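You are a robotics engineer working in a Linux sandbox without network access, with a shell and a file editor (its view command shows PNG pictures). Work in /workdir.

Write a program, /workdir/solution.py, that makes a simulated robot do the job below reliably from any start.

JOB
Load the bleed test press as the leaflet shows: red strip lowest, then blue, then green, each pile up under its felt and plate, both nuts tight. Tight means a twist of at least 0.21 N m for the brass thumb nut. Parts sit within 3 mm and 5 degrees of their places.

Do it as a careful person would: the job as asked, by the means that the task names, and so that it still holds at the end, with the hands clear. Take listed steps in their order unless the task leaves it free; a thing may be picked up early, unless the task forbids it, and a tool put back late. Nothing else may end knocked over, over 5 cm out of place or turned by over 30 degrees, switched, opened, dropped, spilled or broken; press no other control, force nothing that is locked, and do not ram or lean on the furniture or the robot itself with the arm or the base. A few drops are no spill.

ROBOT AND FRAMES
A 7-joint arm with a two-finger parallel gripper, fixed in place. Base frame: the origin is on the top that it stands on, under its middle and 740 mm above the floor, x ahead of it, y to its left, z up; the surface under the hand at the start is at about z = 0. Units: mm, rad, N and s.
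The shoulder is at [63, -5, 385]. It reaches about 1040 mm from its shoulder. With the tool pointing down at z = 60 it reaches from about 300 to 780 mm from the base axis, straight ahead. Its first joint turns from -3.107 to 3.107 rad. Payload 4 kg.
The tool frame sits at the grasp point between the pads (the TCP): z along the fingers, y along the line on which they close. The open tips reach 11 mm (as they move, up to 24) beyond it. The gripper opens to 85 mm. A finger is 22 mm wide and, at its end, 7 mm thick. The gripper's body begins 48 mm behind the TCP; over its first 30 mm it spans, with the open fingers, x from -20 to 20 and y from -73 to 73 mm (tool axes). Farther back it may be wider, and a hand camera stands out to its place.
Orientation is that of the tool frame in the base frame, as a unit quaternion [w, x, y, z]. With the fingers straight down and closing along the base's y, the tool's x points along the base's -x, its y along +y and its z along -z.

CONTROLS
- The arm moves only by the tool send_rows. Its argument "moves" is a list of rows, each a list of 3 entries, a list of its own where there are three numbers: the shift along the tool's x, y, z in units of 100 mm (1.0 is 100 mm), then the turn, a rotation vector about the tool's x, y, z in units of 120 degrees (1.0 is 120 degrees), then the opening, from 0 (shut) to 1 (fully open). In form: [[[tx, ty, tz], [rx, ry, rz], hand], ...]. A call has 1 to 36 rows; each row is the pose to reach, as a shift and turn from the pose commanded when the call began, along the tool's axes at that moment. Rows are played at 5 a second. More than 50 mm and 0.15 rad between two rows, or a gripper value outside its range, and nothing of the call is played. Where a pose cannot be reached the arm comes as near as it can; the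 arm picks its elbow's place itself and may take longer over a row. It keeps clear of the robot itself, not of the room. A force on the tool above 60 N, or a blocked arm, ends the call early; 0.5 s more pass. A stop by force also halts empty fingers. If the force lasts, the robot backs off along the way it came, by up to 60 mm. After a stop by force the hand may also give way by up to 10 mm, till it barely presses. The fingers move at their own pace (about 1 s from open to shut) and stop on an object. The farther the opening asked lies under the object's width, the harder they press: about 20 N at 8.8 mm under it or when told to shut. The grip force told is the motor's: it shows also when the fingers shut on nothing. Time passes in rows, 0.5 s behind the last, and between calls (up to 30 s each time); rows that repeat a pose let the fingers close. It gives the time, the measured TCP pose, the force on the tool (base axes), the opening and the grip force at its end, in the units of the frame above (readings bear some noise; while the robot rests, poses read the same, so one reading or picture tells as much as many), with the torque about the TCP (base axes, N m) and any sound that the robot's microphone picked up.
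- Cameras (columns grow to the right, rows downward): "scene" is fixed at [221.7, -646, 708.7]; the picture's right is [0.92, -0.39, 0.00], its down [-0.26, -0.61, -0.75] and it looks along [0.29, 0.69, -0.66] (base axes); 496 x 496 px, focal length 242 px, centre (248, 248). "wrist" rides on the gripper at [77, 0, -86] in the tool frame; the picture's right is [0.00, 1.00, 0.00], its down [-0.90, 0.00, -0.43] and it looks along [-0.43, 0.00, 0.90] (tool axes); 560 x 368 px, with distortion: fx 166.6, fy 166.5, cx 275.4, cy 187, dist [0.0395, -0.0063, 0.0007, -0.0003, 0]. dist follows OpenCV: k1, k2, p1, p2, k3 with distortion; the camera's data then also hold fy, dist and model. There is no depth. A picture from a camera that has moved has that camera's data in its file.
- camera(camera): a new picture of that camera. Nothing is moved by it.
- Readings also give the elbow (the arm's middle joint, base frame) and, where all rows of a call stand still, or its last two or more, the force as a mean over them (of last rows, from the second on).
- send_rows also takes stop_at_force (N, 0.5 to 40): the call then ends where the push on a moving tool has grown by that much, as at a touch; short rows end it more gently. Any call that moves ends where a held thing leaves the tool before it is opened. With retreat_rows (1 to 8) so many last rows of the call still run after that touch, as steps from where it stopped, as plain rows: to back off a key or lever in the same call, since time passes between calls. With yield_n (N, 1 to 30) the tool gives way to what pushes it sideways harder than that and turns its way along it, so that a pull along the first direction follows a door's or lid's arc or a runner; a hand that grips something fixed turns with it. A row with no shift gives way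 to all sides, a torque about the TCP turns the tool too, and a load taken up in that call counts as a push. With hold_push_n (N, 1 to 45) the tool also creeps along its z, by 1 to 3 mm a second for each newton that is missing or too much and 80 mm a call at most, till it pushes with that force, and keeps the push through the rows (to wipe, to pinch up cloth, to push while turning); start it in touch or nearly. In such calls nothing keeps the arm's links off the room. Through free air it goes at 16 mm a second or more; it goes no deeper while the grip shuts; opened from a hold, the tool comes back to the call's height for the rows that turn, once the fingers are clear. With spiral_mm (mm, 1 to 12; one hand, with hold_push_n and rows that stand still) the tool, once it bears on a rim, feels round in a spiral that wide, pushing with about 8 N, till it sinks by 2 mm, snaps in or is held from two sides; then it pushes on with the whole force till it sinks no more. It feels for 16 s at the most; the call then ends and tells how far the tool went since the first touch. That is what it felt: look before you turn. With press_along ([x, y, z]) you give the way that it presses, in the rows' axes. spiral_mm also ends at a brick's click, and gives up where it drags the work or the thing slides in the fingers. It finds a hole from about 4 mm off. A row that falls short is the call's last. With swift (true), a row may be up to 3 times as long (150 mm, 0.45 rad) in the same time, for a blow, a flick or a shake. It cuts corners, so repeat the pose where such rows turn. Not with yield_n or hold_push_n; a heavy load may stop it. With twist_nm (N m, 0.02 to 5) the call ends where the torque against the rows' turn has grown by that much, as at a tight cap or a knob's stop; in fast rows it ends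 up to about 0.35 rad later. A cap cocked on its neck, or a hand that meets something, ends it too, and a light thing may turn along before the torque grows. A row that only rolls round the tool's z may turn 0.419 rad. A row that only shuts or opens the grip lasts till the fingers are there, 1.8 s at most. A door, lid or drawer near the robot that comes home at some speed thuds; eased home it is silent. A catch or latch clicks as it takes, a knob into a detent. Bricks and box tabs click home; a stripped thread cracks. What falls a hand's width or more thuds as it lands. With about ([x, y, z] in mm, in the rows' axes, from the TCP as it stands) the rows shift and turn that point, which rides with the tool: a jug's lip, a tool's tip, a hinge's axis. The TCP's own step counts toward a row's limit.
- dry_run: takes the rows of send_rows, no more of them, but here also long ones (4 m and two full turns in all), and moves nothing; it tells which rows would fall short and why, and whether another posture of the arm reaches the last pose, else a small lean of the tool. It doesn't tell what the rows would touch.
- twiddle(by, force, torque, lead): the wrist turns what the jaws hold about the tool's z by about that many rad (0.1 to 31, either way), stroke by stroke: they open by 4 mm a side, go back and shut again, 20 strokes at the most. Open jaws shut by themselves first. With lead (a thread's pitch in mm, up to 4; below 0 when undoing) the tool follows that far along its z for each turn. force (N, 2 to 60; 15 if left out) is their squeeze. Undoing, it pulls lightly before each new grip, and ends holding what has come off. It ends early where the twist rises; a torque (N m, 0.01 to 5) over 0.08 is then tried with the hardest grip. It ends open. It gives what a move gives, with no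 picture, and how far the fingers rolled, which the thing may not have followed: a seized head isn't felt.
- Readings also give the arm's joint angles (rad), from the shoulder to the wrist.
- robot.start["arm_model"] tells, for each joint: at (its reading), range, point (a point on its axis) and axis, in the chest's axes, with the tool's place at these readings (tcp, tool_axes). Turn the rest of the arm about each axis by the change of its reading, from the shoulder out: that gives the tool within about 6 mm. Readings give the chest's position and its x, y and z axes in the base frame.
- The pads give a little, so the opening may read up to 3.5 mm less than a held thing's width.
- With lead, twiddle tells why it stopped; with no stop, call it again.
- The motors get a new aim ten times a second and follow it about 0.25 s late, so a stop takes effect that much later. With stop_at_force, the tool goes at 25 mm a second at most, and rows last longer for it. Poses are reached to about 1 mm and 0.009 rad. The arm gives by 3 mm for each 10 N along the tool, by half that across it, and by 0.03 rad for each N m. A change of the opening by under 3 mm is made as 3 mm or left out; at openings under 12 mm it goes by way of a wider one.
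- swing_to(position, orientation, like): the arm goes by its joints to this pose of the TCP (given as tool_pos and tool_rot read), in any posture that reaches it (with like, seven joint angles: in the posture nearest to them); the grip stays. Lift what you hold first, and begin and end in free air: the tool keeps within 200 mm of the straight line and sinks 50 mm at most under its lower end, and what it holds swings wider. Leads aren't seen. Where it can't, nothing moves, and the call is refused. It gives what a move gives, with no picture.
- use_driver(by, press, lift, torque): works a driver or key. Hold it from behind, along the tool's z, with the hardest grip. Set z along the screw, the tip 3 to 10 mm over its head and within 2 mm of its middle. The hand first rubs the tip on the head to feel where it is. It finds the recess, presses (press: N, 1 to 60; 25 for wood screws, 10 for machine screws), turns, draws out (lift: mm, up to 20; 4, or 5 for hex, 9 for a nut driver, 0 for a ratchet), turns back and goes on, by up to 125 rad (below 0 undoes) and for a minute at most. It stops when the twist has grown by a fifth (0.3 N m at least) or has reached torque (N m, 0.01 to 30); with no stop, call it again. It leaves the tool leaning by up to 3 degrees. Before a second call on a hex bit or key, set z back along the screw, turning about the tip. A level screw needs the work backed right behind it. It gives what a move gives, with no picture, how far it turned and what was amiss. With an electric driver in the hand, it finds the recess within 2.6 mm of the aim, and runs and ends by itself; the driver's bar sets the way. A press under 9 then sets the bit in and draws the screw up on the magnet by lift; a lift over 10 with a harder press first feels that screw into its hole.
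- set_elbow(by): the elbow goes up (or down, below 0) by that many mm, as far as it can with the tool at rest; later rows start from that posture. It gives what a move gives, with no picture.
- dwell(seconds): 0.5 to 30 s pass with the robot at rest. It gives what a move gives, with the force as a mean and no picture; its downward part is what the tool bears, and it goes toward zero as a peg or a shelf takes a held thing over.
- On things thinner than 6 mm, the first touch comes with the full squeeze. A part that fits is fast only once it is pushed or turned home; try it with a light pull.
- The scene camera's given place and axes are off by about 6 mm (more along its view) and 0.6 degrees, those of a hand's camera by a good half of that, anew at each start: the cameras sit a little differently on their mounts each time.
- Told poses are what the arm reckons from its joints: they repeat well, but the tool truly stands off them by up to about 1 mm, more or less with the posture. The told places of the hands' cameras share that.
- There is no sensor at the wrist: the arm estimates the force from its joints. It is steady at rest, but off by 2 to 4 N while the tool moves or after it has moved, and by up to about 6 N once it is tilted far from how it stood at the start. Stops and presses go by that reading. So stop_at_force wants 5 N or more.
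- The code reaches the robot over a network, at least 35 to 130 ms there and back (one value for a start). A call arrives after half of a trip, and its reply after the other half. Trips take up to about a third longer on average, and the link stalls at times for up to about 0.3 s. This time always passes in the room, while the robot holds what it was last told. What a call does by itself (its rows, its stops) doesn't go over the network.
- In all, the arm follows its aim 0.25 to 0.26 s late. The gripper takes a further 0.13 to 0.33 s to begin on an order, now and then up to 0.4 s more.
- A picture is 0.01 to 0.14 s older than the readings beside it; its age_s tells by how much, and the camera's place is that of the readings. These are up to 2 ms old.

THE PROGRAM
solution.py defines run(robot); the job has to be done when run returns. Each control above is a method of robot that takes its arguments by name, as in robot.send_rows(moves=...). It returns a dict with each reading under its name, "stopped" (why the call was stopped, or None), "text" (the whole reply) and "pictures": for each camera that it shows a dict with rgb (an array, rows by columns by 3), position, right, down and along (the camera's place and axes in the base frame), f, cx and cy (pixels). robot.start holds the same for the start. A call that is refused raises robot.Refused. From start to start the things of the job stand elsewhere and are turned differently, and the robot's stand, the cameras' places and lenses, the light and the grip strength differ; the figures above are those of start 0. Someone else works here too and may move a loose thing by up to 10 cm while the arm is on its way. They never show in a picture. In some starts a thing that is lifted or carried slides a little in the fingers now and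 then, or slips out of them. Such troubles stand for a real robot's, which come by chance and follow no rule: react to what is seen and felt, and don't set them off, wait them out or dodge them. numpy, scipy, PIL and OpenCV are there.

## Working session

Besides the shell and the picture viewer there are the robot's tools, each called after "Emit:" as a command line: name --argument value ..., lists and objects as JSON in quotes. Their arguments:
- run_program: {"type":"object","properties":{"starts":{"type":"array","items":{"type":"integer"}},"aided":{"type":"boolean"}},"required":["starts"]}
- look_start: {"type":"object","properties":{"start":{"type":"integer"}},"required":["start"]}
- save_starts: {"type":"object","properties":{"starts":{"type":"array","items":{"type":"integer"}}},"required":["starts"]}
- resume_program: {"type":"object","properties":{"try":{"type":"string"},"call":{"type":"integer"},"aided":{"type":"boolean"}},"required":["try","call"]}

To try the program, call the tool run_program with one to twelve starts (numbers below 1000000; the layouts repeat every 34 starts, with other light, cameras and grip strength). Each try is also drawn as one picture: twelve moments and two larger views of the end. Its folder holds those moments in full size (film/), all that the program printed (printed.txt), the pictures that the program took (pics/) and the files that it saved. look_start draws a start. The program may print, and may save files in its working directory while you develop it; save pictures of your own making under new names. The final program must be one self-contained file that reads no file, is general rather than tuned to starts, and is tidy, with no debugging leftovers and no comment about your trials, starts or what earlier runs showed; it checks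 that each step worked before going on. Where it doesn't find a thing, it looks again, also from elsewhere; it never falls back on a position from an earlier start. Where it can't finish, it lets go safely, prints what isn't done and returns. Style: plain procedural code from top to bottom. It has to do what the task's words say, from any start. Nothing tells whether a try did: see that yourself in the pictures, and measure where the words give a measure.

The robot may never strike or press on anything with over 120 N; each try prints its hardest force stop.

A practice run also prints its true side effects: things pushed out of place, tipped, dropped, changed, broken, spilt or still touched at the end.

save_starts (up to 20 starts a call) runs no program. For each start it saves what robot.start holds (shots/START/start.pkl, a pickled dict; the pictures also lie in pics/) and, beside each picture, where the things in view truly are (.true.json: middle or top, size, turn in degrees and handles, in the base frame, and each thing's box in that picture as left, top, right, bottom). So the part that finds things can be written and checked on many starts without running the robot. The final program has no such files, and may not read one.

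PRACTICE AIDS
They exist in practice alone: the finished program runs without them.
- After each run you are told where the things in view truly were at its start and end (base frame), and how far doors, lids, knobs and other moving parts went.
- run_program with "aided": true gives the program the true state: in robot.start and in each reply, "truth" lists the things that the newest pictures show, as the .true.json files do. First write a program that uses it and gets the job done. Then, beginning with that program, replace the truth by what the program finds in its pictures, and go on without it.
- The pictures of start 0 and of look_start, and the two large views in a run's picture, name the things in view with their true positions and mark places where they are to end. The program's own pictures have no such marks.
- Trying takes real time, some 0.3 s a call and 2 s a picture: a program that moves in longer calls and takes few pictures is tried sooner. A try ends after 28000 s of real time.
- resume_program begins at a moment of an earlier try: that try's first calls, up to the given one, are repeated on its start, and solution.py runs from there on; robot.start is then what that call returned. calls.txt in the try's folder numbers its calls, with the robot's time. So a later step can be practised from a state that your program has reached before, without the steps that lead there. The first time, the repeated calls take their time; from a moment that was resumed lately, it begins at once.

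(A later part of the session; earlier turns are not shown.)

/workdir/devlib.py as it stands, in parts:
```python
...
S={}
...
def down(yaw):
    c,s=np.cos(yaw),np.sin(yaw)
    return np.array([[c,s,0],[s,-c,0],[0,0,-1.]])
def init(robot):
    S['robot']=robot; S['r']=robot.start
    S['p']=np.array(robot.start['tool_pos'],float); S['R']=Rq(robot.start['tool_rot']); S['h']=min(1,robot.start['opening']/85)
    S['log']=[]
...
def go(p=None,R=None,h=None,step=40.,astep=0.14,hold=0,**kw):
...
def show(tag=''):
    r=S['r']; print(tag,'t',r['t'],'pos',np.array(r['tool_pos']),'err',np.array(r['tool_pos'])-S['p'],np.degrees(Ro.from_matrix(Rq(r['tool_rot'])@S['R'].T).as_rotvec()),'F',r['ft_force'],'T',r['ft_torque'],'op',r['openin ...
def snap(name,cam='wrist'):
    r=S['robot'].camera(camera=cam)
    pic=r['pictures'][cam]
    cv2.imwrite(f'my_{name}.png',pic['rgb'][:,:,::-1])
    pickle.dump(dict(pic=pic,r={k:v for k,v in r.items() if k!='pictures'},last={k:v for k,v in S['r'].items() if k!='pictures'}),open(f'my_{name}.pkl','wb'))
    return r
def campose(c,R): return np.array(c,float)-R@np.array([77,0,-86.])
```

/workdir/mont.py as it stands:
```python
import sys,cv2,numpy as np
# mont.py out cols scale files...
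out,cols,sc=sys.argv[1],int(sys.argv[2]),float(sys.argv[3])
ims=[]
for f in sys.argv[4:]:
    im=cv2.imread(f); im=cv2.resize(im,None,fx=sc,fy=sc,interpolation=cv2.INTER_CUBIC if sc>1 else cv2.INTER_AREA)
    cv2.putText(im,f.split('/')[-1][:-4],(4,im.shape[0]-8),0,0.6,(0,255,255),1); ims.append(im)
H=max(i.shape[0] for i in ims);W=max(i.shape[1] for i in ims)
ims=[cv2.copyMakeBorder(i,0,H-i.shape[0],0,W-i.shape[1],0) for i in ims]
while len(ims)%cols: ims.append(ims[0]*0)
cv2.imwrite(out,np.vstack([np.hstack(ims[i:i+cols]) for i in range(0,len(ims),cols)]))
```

View /workdir/pics/a.png

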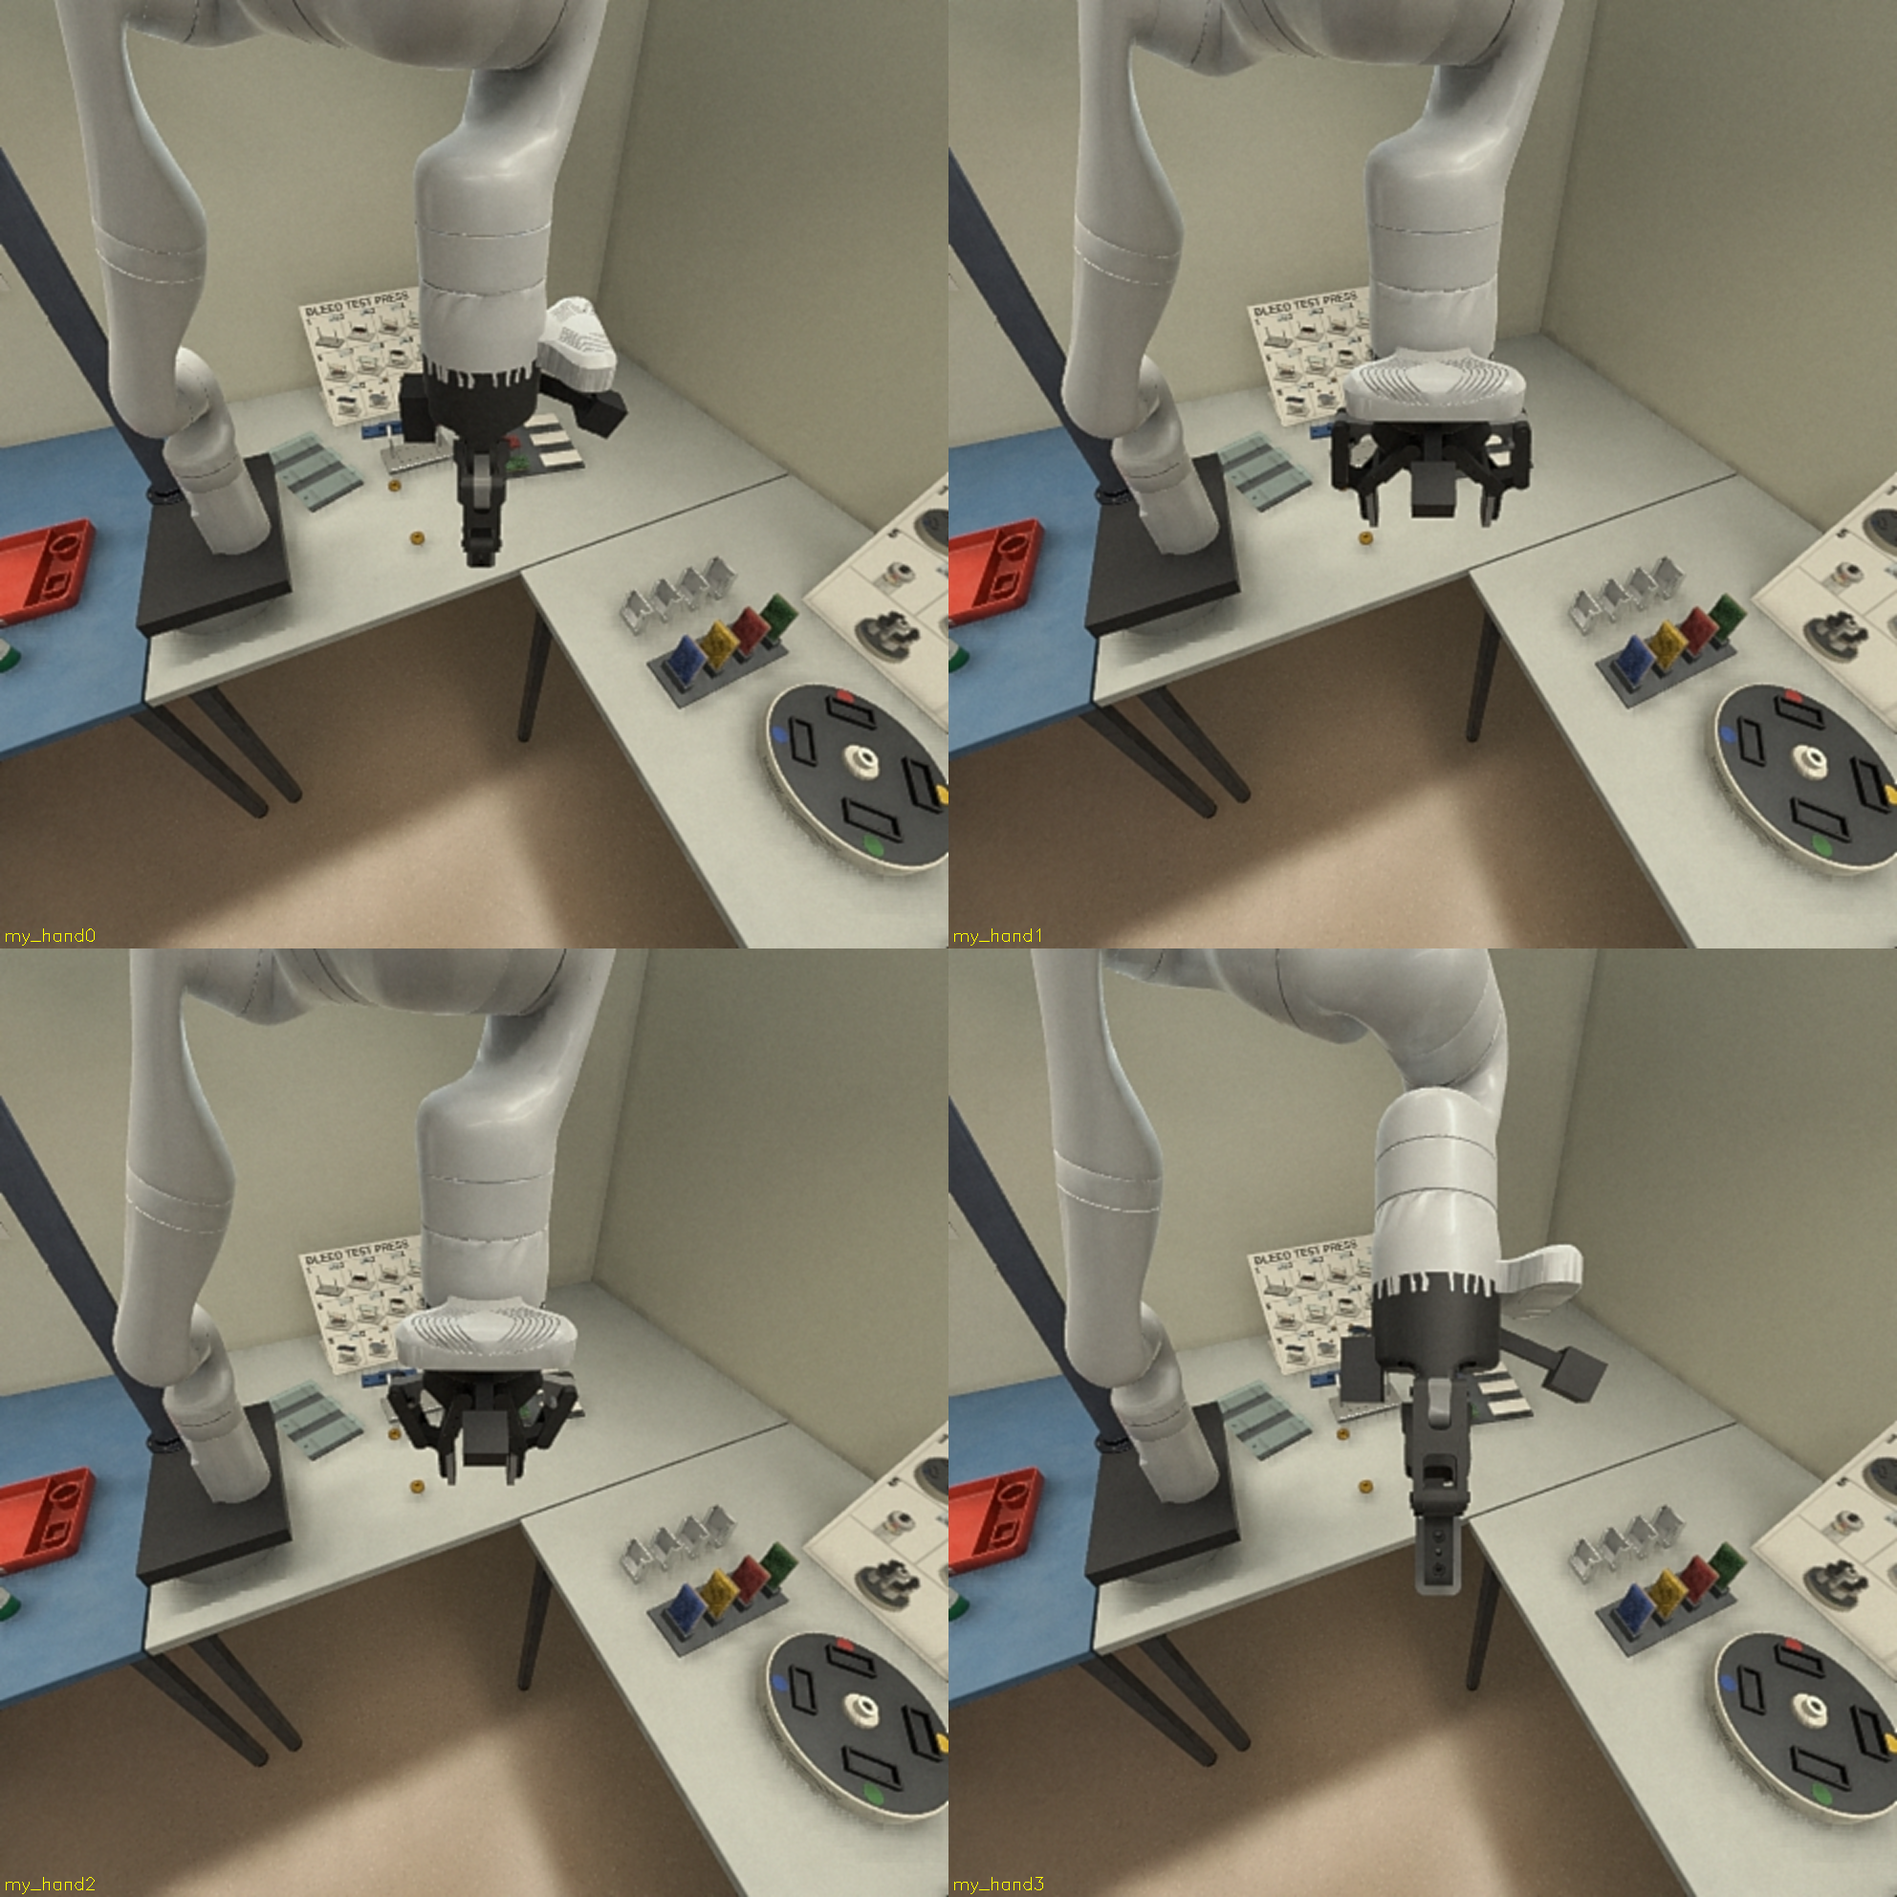

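View /workdir/pics/b.png

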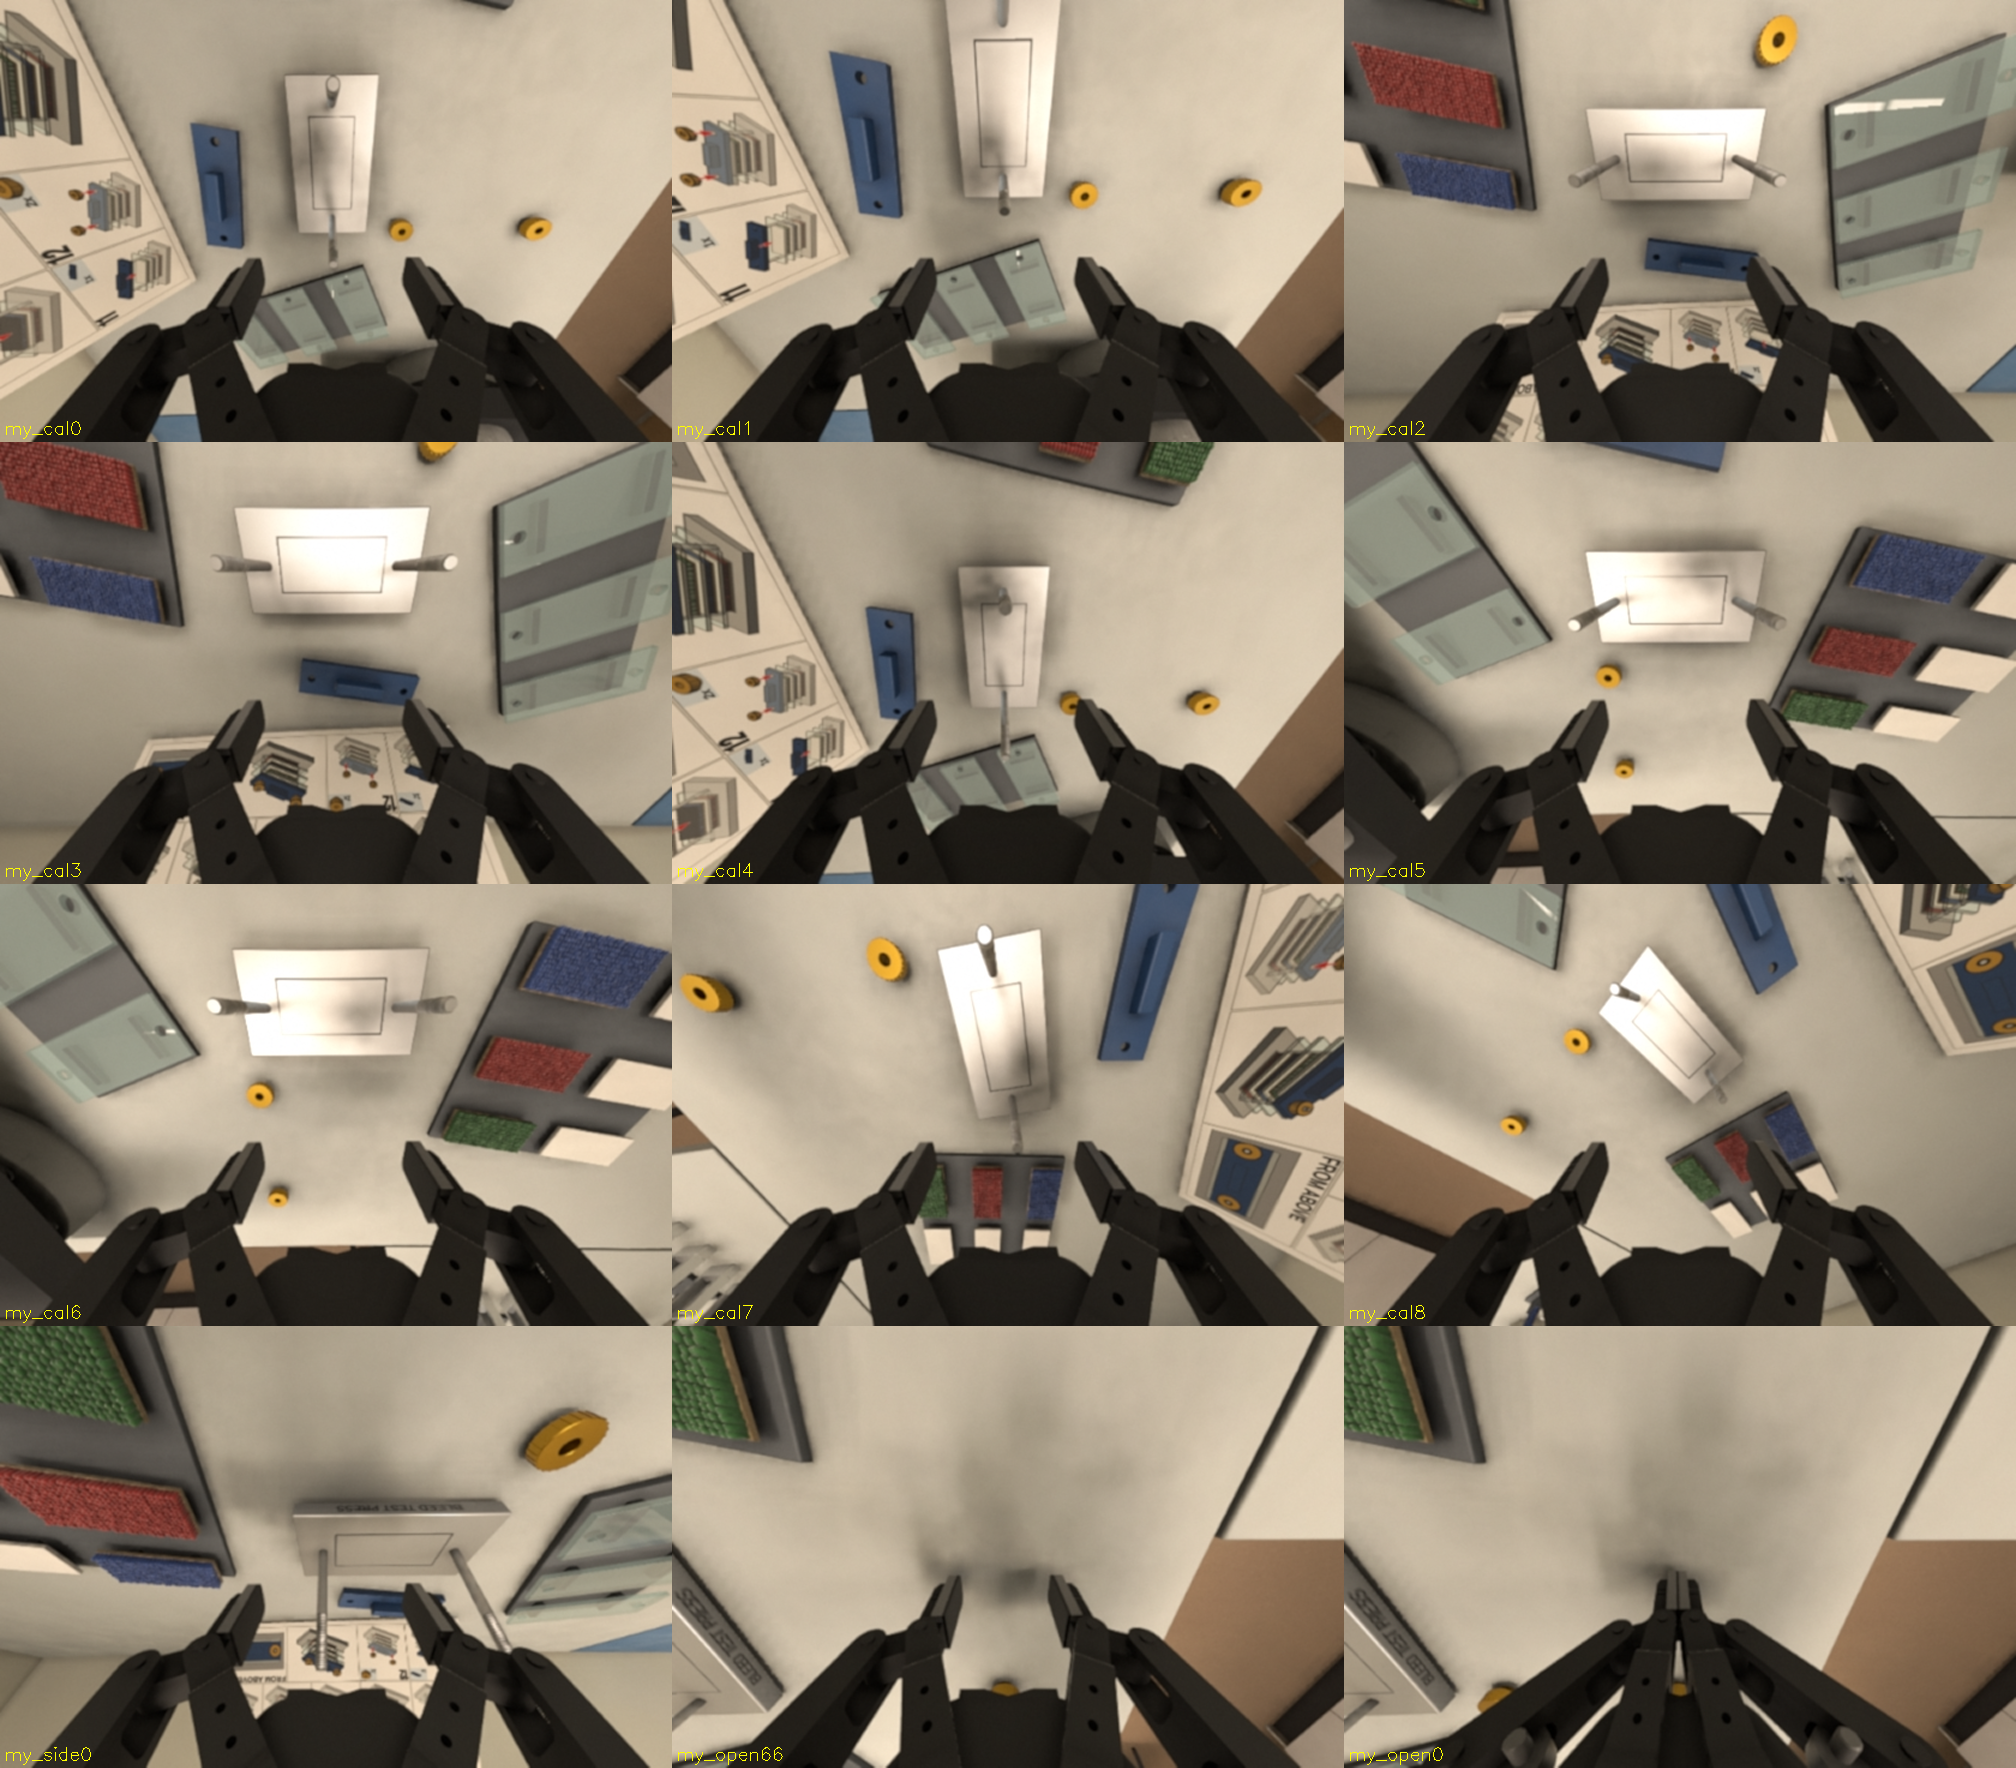

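```bash
cd /workdir; cat > vis0.py <<'E'
import pickle,numpy as np,cv2
from scipy.spatial.transform import Rotation as Ro
from scipy.optimize import least_squares
from scipy.ndimage import map_coordinates,gaussian_filter1d
np.set_printoptions(precision=3,suppress=True,linewidth=200)
def load(f): return pickle.load(open(f,'rb'))['pic']
def cam(p,d=np.zeros(6)):
    R=np.stack([p['right'],p['down'],p['along']],1); R=Ro.from_matrix(R).as_matrix()
    return R@Ro.from_rotvec(d[3:6]).as_matrix(), p['position']+R@d[:3]
def proj(p,P,d=np.zeros(6)):
    R,c=cam(p,d); X=(P-c)@R; x=X[...,0]/X[...,2]; y=X[...,1]/X[...,2]
    if 'dist' in p:
        k1,k2,p1,p2,k3=p['dist']; r2=x*x+y*y; g=1+k1*r2+k2*r2*r2
        x,y=x*g+2*p1*x*y+p2*(r2+2*x*x), y*g+p1*(r2+2*y*y)+2*p2*x*y
    return np.stack([p['f']*x+p['cx'],p.get('fy',p['f'])*y+p['cy']],-1)
def rect(p,c,yaw,z,L,W,s,d=np.zeros(6)):
    u,v=np.meshgrid((np.arange(int(L*s))+.5)/s-L/2,-((np.arange(int(W*s))+.5)/s-W/2))
    P=np.stack([c[0]+u*np.cos(yaw)-v*np.sin(yaw),c[1]+u*np.sin(yaw)+v*np.cos(yaw),u*0+z],-1)
    m=proj(p,P,d).astype(np.float32)
    return cv2.remap(p['rgb'],m[...,0],m[...,1],cv2.INTER_CUBIC)
def seg(a,b,n): 
    t=(np.arange(n)+.5)/n*0.84+0.08; a=np.array(a,float);b=np.array(b,float)
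    return a+(b-a)*t[:,None], np.tile((b-a)/np.linalg.norm(b-a),(n,1))
def rectpts(L,W,z,nl=14,nw=7):
    c=[(-L/2,-W/2,z),(L/2,-W/2,z),(L/2,W/2,z),(-L/2,W/2,z)]
    o=[seg(c[i],c[(i+1)%4],nl if i%2==0 else nw) for i in range(4)]
    return np.vstack([a for a,b in o]),np.vstack([b for a,b in o])
def circ(c,r,n=20):
    a=np.arange(n)*2*np.pi/n
    return np.array(c)+r*np.stack([np.cos(a),np.sin(a),0*a],1),np.stack([-np.sin(a),np.cos(a),0*a],1)
def search(p,uv,n,kind,rng):
    g=p['rgb'].astype(float)
    s=np.arange(-rng-3,rng+3.01,0.25)
    t=np.stack([-n[:,1],n[:,0]],1)
    pr=0
    for o in (-1,0,1):
        q=uv[:,None]+s[None,:,None]*n[:,None]+o*t[:,None]
        pr=pr+np.stack([map_coordinates(g[...,c],[q[...,1],q[...,0]],order=3,mode='nearest') for c in range(3)],-1)/3
    if kind=='line': r=gaussian_filter1d(pr.mean(-1),3,axis=1,order=2)*16
    else: r=np.linalg.norm(gaussian_filter1d(pr,2,axis=1,order=1),axis=-1)*4
    r=r[:,12:-12]; s=s[12:-12]
    k=np.clip(r.argmax(1),1,len(s)-2); i=np.arange(len(k))
    a,b,c=r[i,k-1],r[i,k],r[i,k+1]
    off=s[k]+0.25*np.clip(0.5*(a-c)/np.minimum(a-2*b+c,-1e-9),-1,1)
    ok=(b>=a)&(b>=c)&(b>2)&(uv[:,0]>4)&(uv[:,0]<555)&(uv[:,1]>4)&(uv[:,1]<363)&(pr.mean(-1).min(1)>45)
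    return uv+off[:,None]*n,ok,b
E
cat > m1.py <<'E'
from vis0 import *
pics=[load(f'runs/006_start0/my_cal{k}.pkl') for k in range(9)]+[load(f'runs/005_start0/my_{k}.pkl') for k in ('press0','press1','press2','bar')]+[load('runs/006_start0/my_side0.pkl')]
im=[rect(p,(430,200),0,14,200,120,3) for p in pics[:12]]
cv2.imwrite('pics/a.png',np.vstack([np.hstack(im[i:i+3]) for i in range(0,12,3)])[:,:,::-1])
def model(x):
    d=x[:6]; Rz=Ro.from_rotvec([0,0,x[8]]).as_matrix(); c=np.array([x[6],x[7],0])
    a,ta=rectpts(x[10],x[11],x[9]); b,tb=rectpts(x[12],x[13],x[9])
    return [(a@Rz.T+c,ta@Rz.T,'line'),(b@Rz.T+c,tb@Rz.T,'step')]
x=np.array([0,0,0,0,0,0,430,200,0,14,94,44,160,85.])
for rng in (6,4,2,1.5,1.5):
    obs=[]
    for i,p in enumerate(pics):
        for j,(P,T,kind) in enumerate(model(x)):
            uv=proj(p,P,x[:6]); t=proj(p,P+T*.1,x[:6])-uv; t/=np.linalg.norm(t,axis=1)[:,None]; n=np.stack([t[:,1],-t[:,0]],1)
            q,ok,b=search(p,uv,n,kind,rng); obs.append((i,j,q,n,ok))
    def res(x,split=False):
        M=model(x); r=[(((proj(pics[i],M[j][0],x[:6])-q)*n).sum(1))[ok] for i,j,q,n,ok in obs]
        return r if split else np.concatenate(r)
    s=least_squares(res,x,loss='cauchy',f_scale=0.4,x_scale=[1,1,1,.01,.01,.01,1,1,.01,1,1,1,1,1]); x=s.x
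    print(rng,x,np.median(abs(s.fun)))
print([round(float(np.median(abs(r))),2) for r in res(x,True) if len(r)])
np.save('d0.npy',x[:6])
E
python3 m1.py
```

```text
6 [ -1.275   0.987  -3.672  -0.005   0.      0.006 429.296 199.326  -0.     19.676  94.224  44.002 157.372  83.037] 0.1246869124928433
4 [ -1.187   1.039  -3.786  -0.005   0.      0.006 429.301 199.32   -0.     19.736  94.25   44.016 157.39   83.052] 0.1247080853308819
2 [ -1.209   1.042  -3.898  -0.005   0.      0.006 429.298 199.32   -0.     19.846  94.251  44.019 157.397  83.046] 0.12220190522961769
1.5 [ -1.22    1.049  -3.959  -0.005   0.      0.006 429.294 199.32   -0.     19.911  94.251  44.02  157.394  83.041] 0.12030097175822123
1.5 [ -1.22    1.049  -3.959  -0.005   0.      0.006 429.294 199.32   -0.     19.911  94.251  44.02  157.394  83.041] 0.1203301194626289
[0.12, 0.12, 0.12, 0.1, 0.11, 0.08, 0.07, 0.18, 0.11, 0.12, 0.04, 0.15, 0.1, 0.19, 0.11, 0.15, 0.05, 0.1, 0.18, 0.23, 0.14, 0.29, 0.1, 0.11, 0.6, 0.24, 0.15, 0.2]
```

View /workdir/pics/a.png

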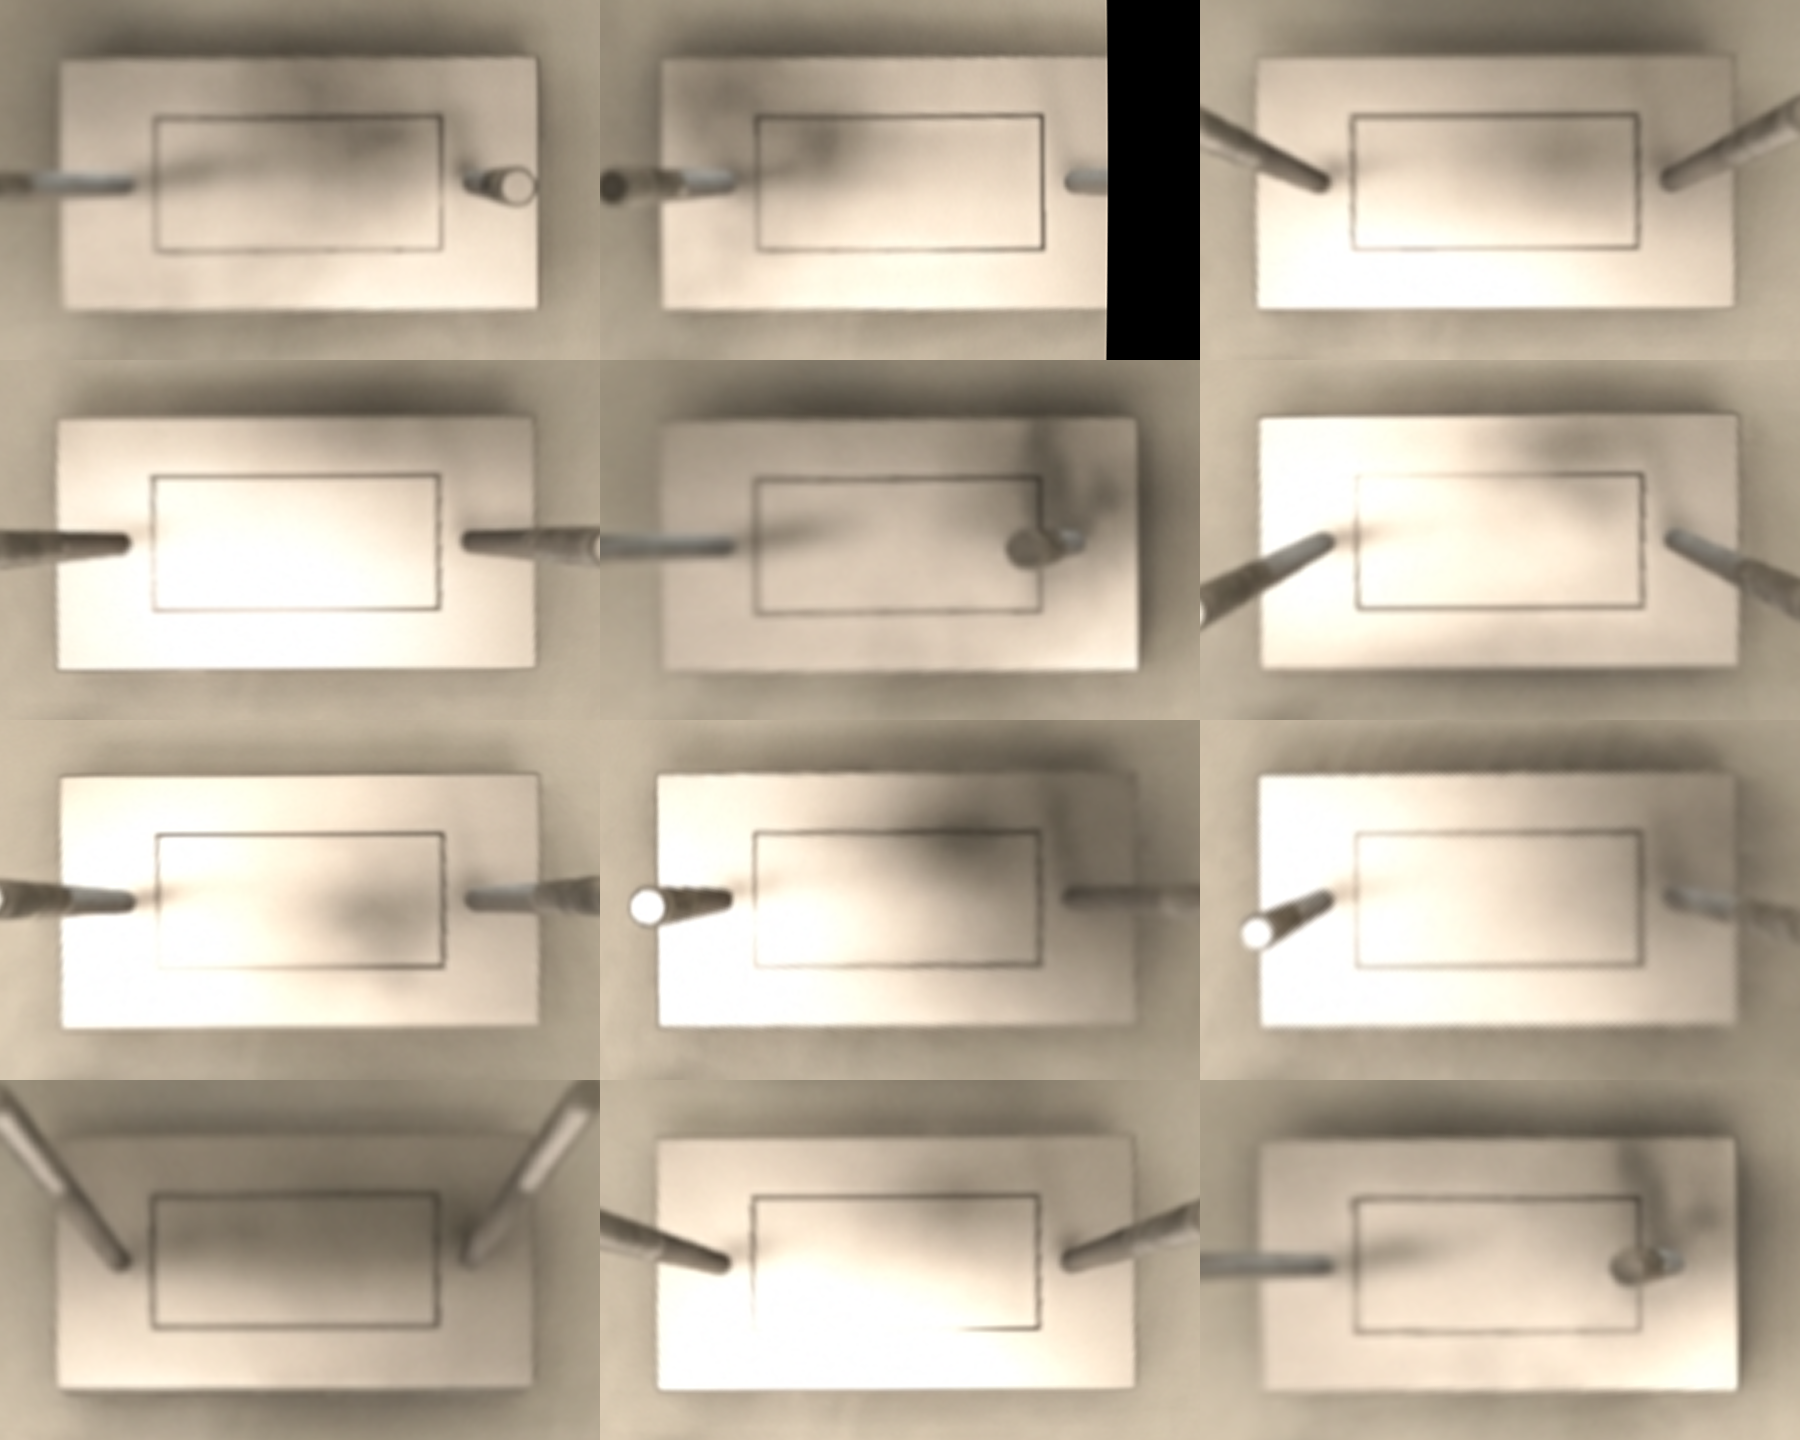

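```bash
cd /workdir; cat devlib.py > solution.py; cat >> solution.py <<'E'
def run(robot):
    init(robot)
    go([430,100,300],down(np.pi/2)); go([430,100,200],down(0),h=0.0)
    def touch(x,y,z,name,yaw=0):
        go([x,y,S['p'][2]],down(yaw)); go([x,y,z+24+10]); go([x,y,z+24-10],step=1.5,stop_at_force=6); show(name); go([x,y,160])
    touch(480,50,0,'table')
    touch(430,200,16,'base')
    touch(488.5,199.3,110,'post')
    a=np.radians(-9)
    touch(398+45*np.cos(a),330+45*np.sin(a),10,'bar',a)
    touch(398,330,26,'handle',a)
    a=np.radians(-11)
    touch(624,146,28,'strip',a)
    touch(746,123,21,'felt',a)
    touch(617,108,8,'board',a)
    touch(350,113,16,'nut')
    a=np.radians(21)
    touch(188,244,22,'plate',a)
    touch(204,202,8,'pboard',a)
    go(h=1)
    k=0
    for c,yaw,off,z in [((188,244),21,-20,70),((188,244),21,-50,70),((188,244),111,-50,70),((188,244),111,-80,50),((188,244),-69,-50,70),((188,244),-69,-10,70)]:
        yaw=np.radians(yaw)
        go([c[0]+off*np.cos(yaw),c[1]+off*np.sin(yaw),z+60],down(yaw)); go(S['p']-[0,0,60]); snap(f'pl{k}'); k+=1
    go(S['p']+[0,0,100])
    k=0
    for c,yaw,off,z in [((398,330),-9,-20,60),((398,330),-9,-50,60),((398,330),-99,-30,130),((398,330),81,-70,130)]:
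        yaw=np.radians(yaw)
        go([c[0]+off*np.cos(yaw),c[1]+off*np.sin(yaw),150],down(yaw)); go([*S['p'][:2],z]); snap(f'bar{k}'); k+=1; go([*S['p'][:2],150])
    go([351,-50,150],down(0)); 
    go([351,-50,16]); snap('nut0'); go([351-77,-50,16+10]); snap('nut1')
    go([351,-50,150])
    R=Ro.from_rotvec([0,np.radians(35),0]).as_matrix()@down(0)
    go(campose((470,-50,70),R),R); show(); snap('nut2')
    go([430,-50,150],down(0))
    go([430,200,150],down(0)); go([430,200,40]); show(); snap('low0'); snap('low1','scene'); go([430,200,150])
    go([430,150,150],down(np.pi/2)); go([430,130,150]); go([430,130,70]); snap('low2');  go([430,130,150])
    go([430,100,350]); go([330,0,350],down(0)); snap('ped0'); go([250,250,350],down(np.pi/4)); snap('ped1'); go([250,-250,350],down(-np.pi/4)); snap('ped2')
E
```

```text
(no output)
```

Emit:
run_program --starts '[0]' --aided true

```text
start 0: the program ran to its end; ended at 171 s after 108 calls; force stops 0; side effects: none; picture: runs/007_start0/film.png
truly, at the start (base frame, mm): red carpet strip middle [624.0, 146.0, 23.0], turned -11.0 degrees; white felt pad middle [731.0, 46.0, 19.0], turned -11.0 degrees; clear press plate middle [220.0, 160.0, 20.0], turned 21.0 degrees; blue carpet strip middle [639.0, 223.0, 23.0], turned -11.0 degrees; white felt pad middle [746.0, 123.0, 19.0], turned -11.0 degrees; clear press plate middle [188.0, 244.0, 20.0], turned 21.0 degrees; green carpet strip middle [610.0, 70.0, 23.0], turned -11.0 degrees; white felt pad middle [761.0, 200.0, 19.0], turned -11.0 degrees; clear press plate middle [156.0, 328.0, 20.0], turned 21.0 degrees; blue pressure bar middle [398.0, 330.0, 13.0], turned -9.0 degrees; brass thumb nut middle [350.0, 113.0, 8.0], turned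 126.0 degrees; brass thumb nut middle [351.0, -50.0, 8.0], turned 64.0 degrees; leaflet middle [473.0, 505.0, 133.0], turned 3.0 degrees; bleed test press middle [430.0, 200.0, 55.0], turned 0.0 degrees; plate board middle [188.0, 244.0, 9.0], turned 21.0 degrees; specimen board middle [685.0, 135.0, 9.0], turned -11.0 degrees
truly, at the end (base frame, mm): red carpet strip middle [624.0, 146.0, 23.0], turned -11.0 degrees; white felt pad middle [731.0, 46.0, 19.0], turned -11.0 degrees; clear press plate middle [220.0, 160.0, 20.0], turned 21.0 degrees; blue carpet strip middle [639.0, 223.0, 23.0], turned -11.0 degrees; white felt pad middle [746.0, 123.0, 19.0], turned -11.0 degrees; clear press plate middle [188.0, 244.0, 20.0], turned 21.0 degrees; green carpet strip middle [610.0, 70.0, 23.0], turned -11.0 degrees; white felt pad middle [761.0, 200.0, 19.0], turned -11.0 degrees; clear press plate middle [156.0, 328.0, 20.0], turned 21.0 degrees; blue pressure bar middle [399.0, 331.0, 13.0], turned -9.0 degrees; brass thumb nut middle [350.0, 113.0, 8.0], turned 126.0 degrees; brass thumb nut middle [258.0, -9.0, 8.0], turned 78.0 degrees
1, 0.16] op 85.0 0.1 q [-0.77  1.66 -1.35  1.69 -1.95 -1.74  2.21]
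 t 150.8 pos [428.8 201.   39.1] err [-1.2  1.  -0.9] [-0.11  0.34  0.11] F [0.3, -0.4, -0.5] T [0.04, 0.07, -0.08] op 85.0 0.1 q [-0.23  1.54 -1.37  1.92 -1.54 -1.38  1.45]
SHORT t: 157.6
tool_pos: [428.3, 140.3, 148.9]
tool_rot: [-0.002, 0.708, 0.706, -0.003]
ft_force: [-0.7, 0.7, 0.0]
ft_torque: [-0.23, -0.04, 0.02]
opening: 85.0
grip_force: 0.1
joint angles: [-0.297, 1.77, -2.012, 1.991, -1.567, -2.051, 3.06]
elbow: [450.9, -135.1, 307.0]
out of reach, approached as far as the arm can: row 1 (row 1: joint 6, 7 at its end (1 is at the shoulder); short by 9.0 mm and 0.0 rad)
joints allow a turn about the tool's z of: [6.109, 0.0]
chest position: [0.2, 0.0, 384.6]
chest axes: [[1.0, 0.0, 0.0], [0.0, 1.0, 0.0], [0.0, 0.0, 1.0]]
SHORT t: 158.4
tool_pos: [428.1, 138.9, 144.5]
tool_rot: [-0.001, 0.708, 0.707, -0.002]
ft_force: [-0.7, 0.9, -0.6]
ft_torque: [-0.28, -0.03, 0.14]
opening: 85.0
grip_force: 0.1
joint angles: [-0.302, 1.777, -2.002, 1.997, -1.559, -2.046, 3.061]
elbow: [450.0, -137.0, 305.0]
out of reach, approached as far as the arm can: row 1 (row 1: joint 6, 7 at its end (1 is at the shoulder); short by 35.0 mm and 0.0 rad)
joints allow a turn about the tool's z of: [6.109, 0.0]
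chest position: [0.2, 0.0, 384.6]
chest axes: [[1.0, 0.0, 0.0], [0.0, 1.0, 0.0], [0.0, 0.0, 1.0]]
SHORT t: 159.3
tool_pos: [427.7, 137.8, 145.7]
tool_rot: [-0.001, 0.708, 0.707, -0.002]
ft_force: [-0.5, 0.4, -0.1]
ft_torque: [-0.16, 0.05, 0.14]
opening: 85.0
grip_force: 0.1
joint angles: [-0.304, 1.773, -2.004, 1.998, -1.564, -2.047, 3.061]
elbow: [450.0, -137.9, 305.9]
out of reach, approached as far as the arm can: row 1 (row 1: joint 6, 7 at its end (1 is at the shoulder); short by 9.0 mm and 0.0 rad)
joints allow a turn about the tool's z of: [6.109, 0.0]
chest position: [0.2, 0.0, 384.6]
chest axes: [[1.0, 0.0, 0.0], [0.0, 1.0, 0.0], [0.0, 0.0, 1.0]]
SHORT t: 160.9
tool_pos: [428.1, 117.4, 258.8]
tool_rot: [0.0, 0.711, 0.703, 0.0]
ft_force: [-0.8, 0.5, -1.1]
ft_torque: [-0.05, -0.09, 0.02]
opening: 85.0
grip_force: 0.1
joint angles: [-0.351, 1.504, -2.108, 1.909, -1.834, -2.049, 3.06]
elbow: [449.0, -157.8, 418.0]
out of reach, approached as far as the arm can: row 4 (row 4: joint 6, 7 at its end (1 is at the shoulder); short by 24.0 mm and 0.0 rad)
joints allow a turn about the tool's z of: [6.283, 0.0]
chest position: [0.2, 0.0, 384.6]
chest axes: [[1.0, 0.0, 0.0], [0.0, 1.0, 0.0], [0.0, 0.0, 1.0]]
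```

```bash
cd /workdir; grep -E "^[a-z]* t [0-9]" runs/007_start0/printed.txt | cut -c1-220; cd runs/007_start0;  python3 ../../mont.py ../../pics/b.png 3 1.2 my_pl?.png my_bar?.png my_nut?.png my_low0.png my_ped[012].png
```

```text
table t 11.1 pos [480.3  50.6  24.1] err [0. 0. 0.] [0. 0. 0.] F [-1.2, -0.2, 0.5] T [0.05, -0.13, -0.01] op 0.0 13.4 q [ 0.28  0.94  0.24  1.94 -0.6   0.34  0.43]
base t 18.1 pos [429.  199.7  42. ] err [0. 0. 0.] [0. 0. 0.] F [0.3, -0.5, -0.2] T [0.2, 0.06, -0.03] op 0.0 13.4 q [ 0.67  0.89  0.26  1.97 -0.61  0.36  0.08]
post t 24.1 pos [488.4 199.3 134.1] err [0. 0. 0.] [0. 0. 0.] F [0.2, -0.1, -0.1] T [0.05, 0.21, 0.12] op 0.0 13.0 q [ 0.71  0.77  0.44  1.77 -0.48  0.7  -0.01]
bar t 30.1 pos [443.3 322.8  33.8] err [0. 0. 0.] [0. 0. 0.] F [-0.1, -0.1, 1.8] T [0.0, -0.07, 0.08] op 0.0 13.6 q [ 0.94  1.01  0.4   1.67 -0.62  0.59 -0.35]
handle t 36.6 pos [398.3 330.3  50. ] err [0. 0. 0.] [0. 0. 0.] F [0.2, -0.4, 1.0] T [0.12, 0.03, 0.02] op 0.0 13.6 q [ 1.02  0.94  0.39  1.78 -0.62  0.55 -0.4 ]
strip t 45.4 pos [624.3 146.7  52. ] err [0. 0. 0.] [0. 0. 0.] F [-0.4, 0.2, 0.1] T [-0.02, -0.06, 0.02] op 0.0 13.2 q [ 0.47  1.09  0.43  1.33 -0.53  0.83 -0.07]
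felt t 54.0 pos [747.3 123.2  45. ] err [0. 0. 0.] [0. 0. 0.] F [0.8, 0.2, 0.0] T [-0.1, 0.28, 0.02] op 0.0 12.9 q [ 0.3   1.36  0.47  0.66 -0.5   1.2  -0.2 ]
board t 62.8 pos [616.2 107.5  31.9] err [0. 0. 0.] [0. 0. 0.] F [-0.2, 0.8, 0.7] T [-0.1, 0.1, 0.08] op 0.0 13.7 q [ 0.4   1.1   0.39  1.4  -0.52  0.75 -0.01]
nut t 70.7 pos [349.5 111.6  39.8] err [0. 0. 0.] [0. 0. 0.] F [0.6, 0.2, 1.2] T [-0.09, 0.15, 0.0] op 0.0 13.6 q [ 0.36  0.85 -0.01  2.31 -0.56 -0.02  0.19]
plate t 77.7 pos [188.4 244.3  45.8] err [0. 0. 0.] [0. 0. 0.] F [-0.5, -0.7, -0.1] T [0.13, -0.05, -0.04] op 0.0 14.0 q [ 1.01  0.84 -0.09  2.42 -0.5  -0.13 -0.21]
pboard t 83.9 pos [204.  201.8  31.9] err [0. 0. 0.] [0. 0. 0.] F [0.8, 0.3, 0.0] T [-0.08, -0.03, 0.01] op 0.0 13.9 q [ 0.82  0.92 -0.17  2.5  -0.48 -0.3  -0.09]
 t 144.2 pos [356.4 -49.2  42.9] err [-1.2   0.8  -0.82] [0.14 0.64 0.07] F [-0.5, 2.0, 0.3] T [-0.16, 0.01, 0.16] op 85.0 0.1 q [-0.77  1.66 -1.35  1.69 -1.95 -1.74  2.21]
 t 150.8 pos [428.8 201.   39.1] err [-1.2  1.  -0.9] [-0.11  0.34  0.11] F [0.3, -0.4, -0.5] T [0.04, 0.07, -0.08] op 85.0 0.1 q [-0.23  1.54 -1.37  1.92 -1.54 -1.38  1.45]
```

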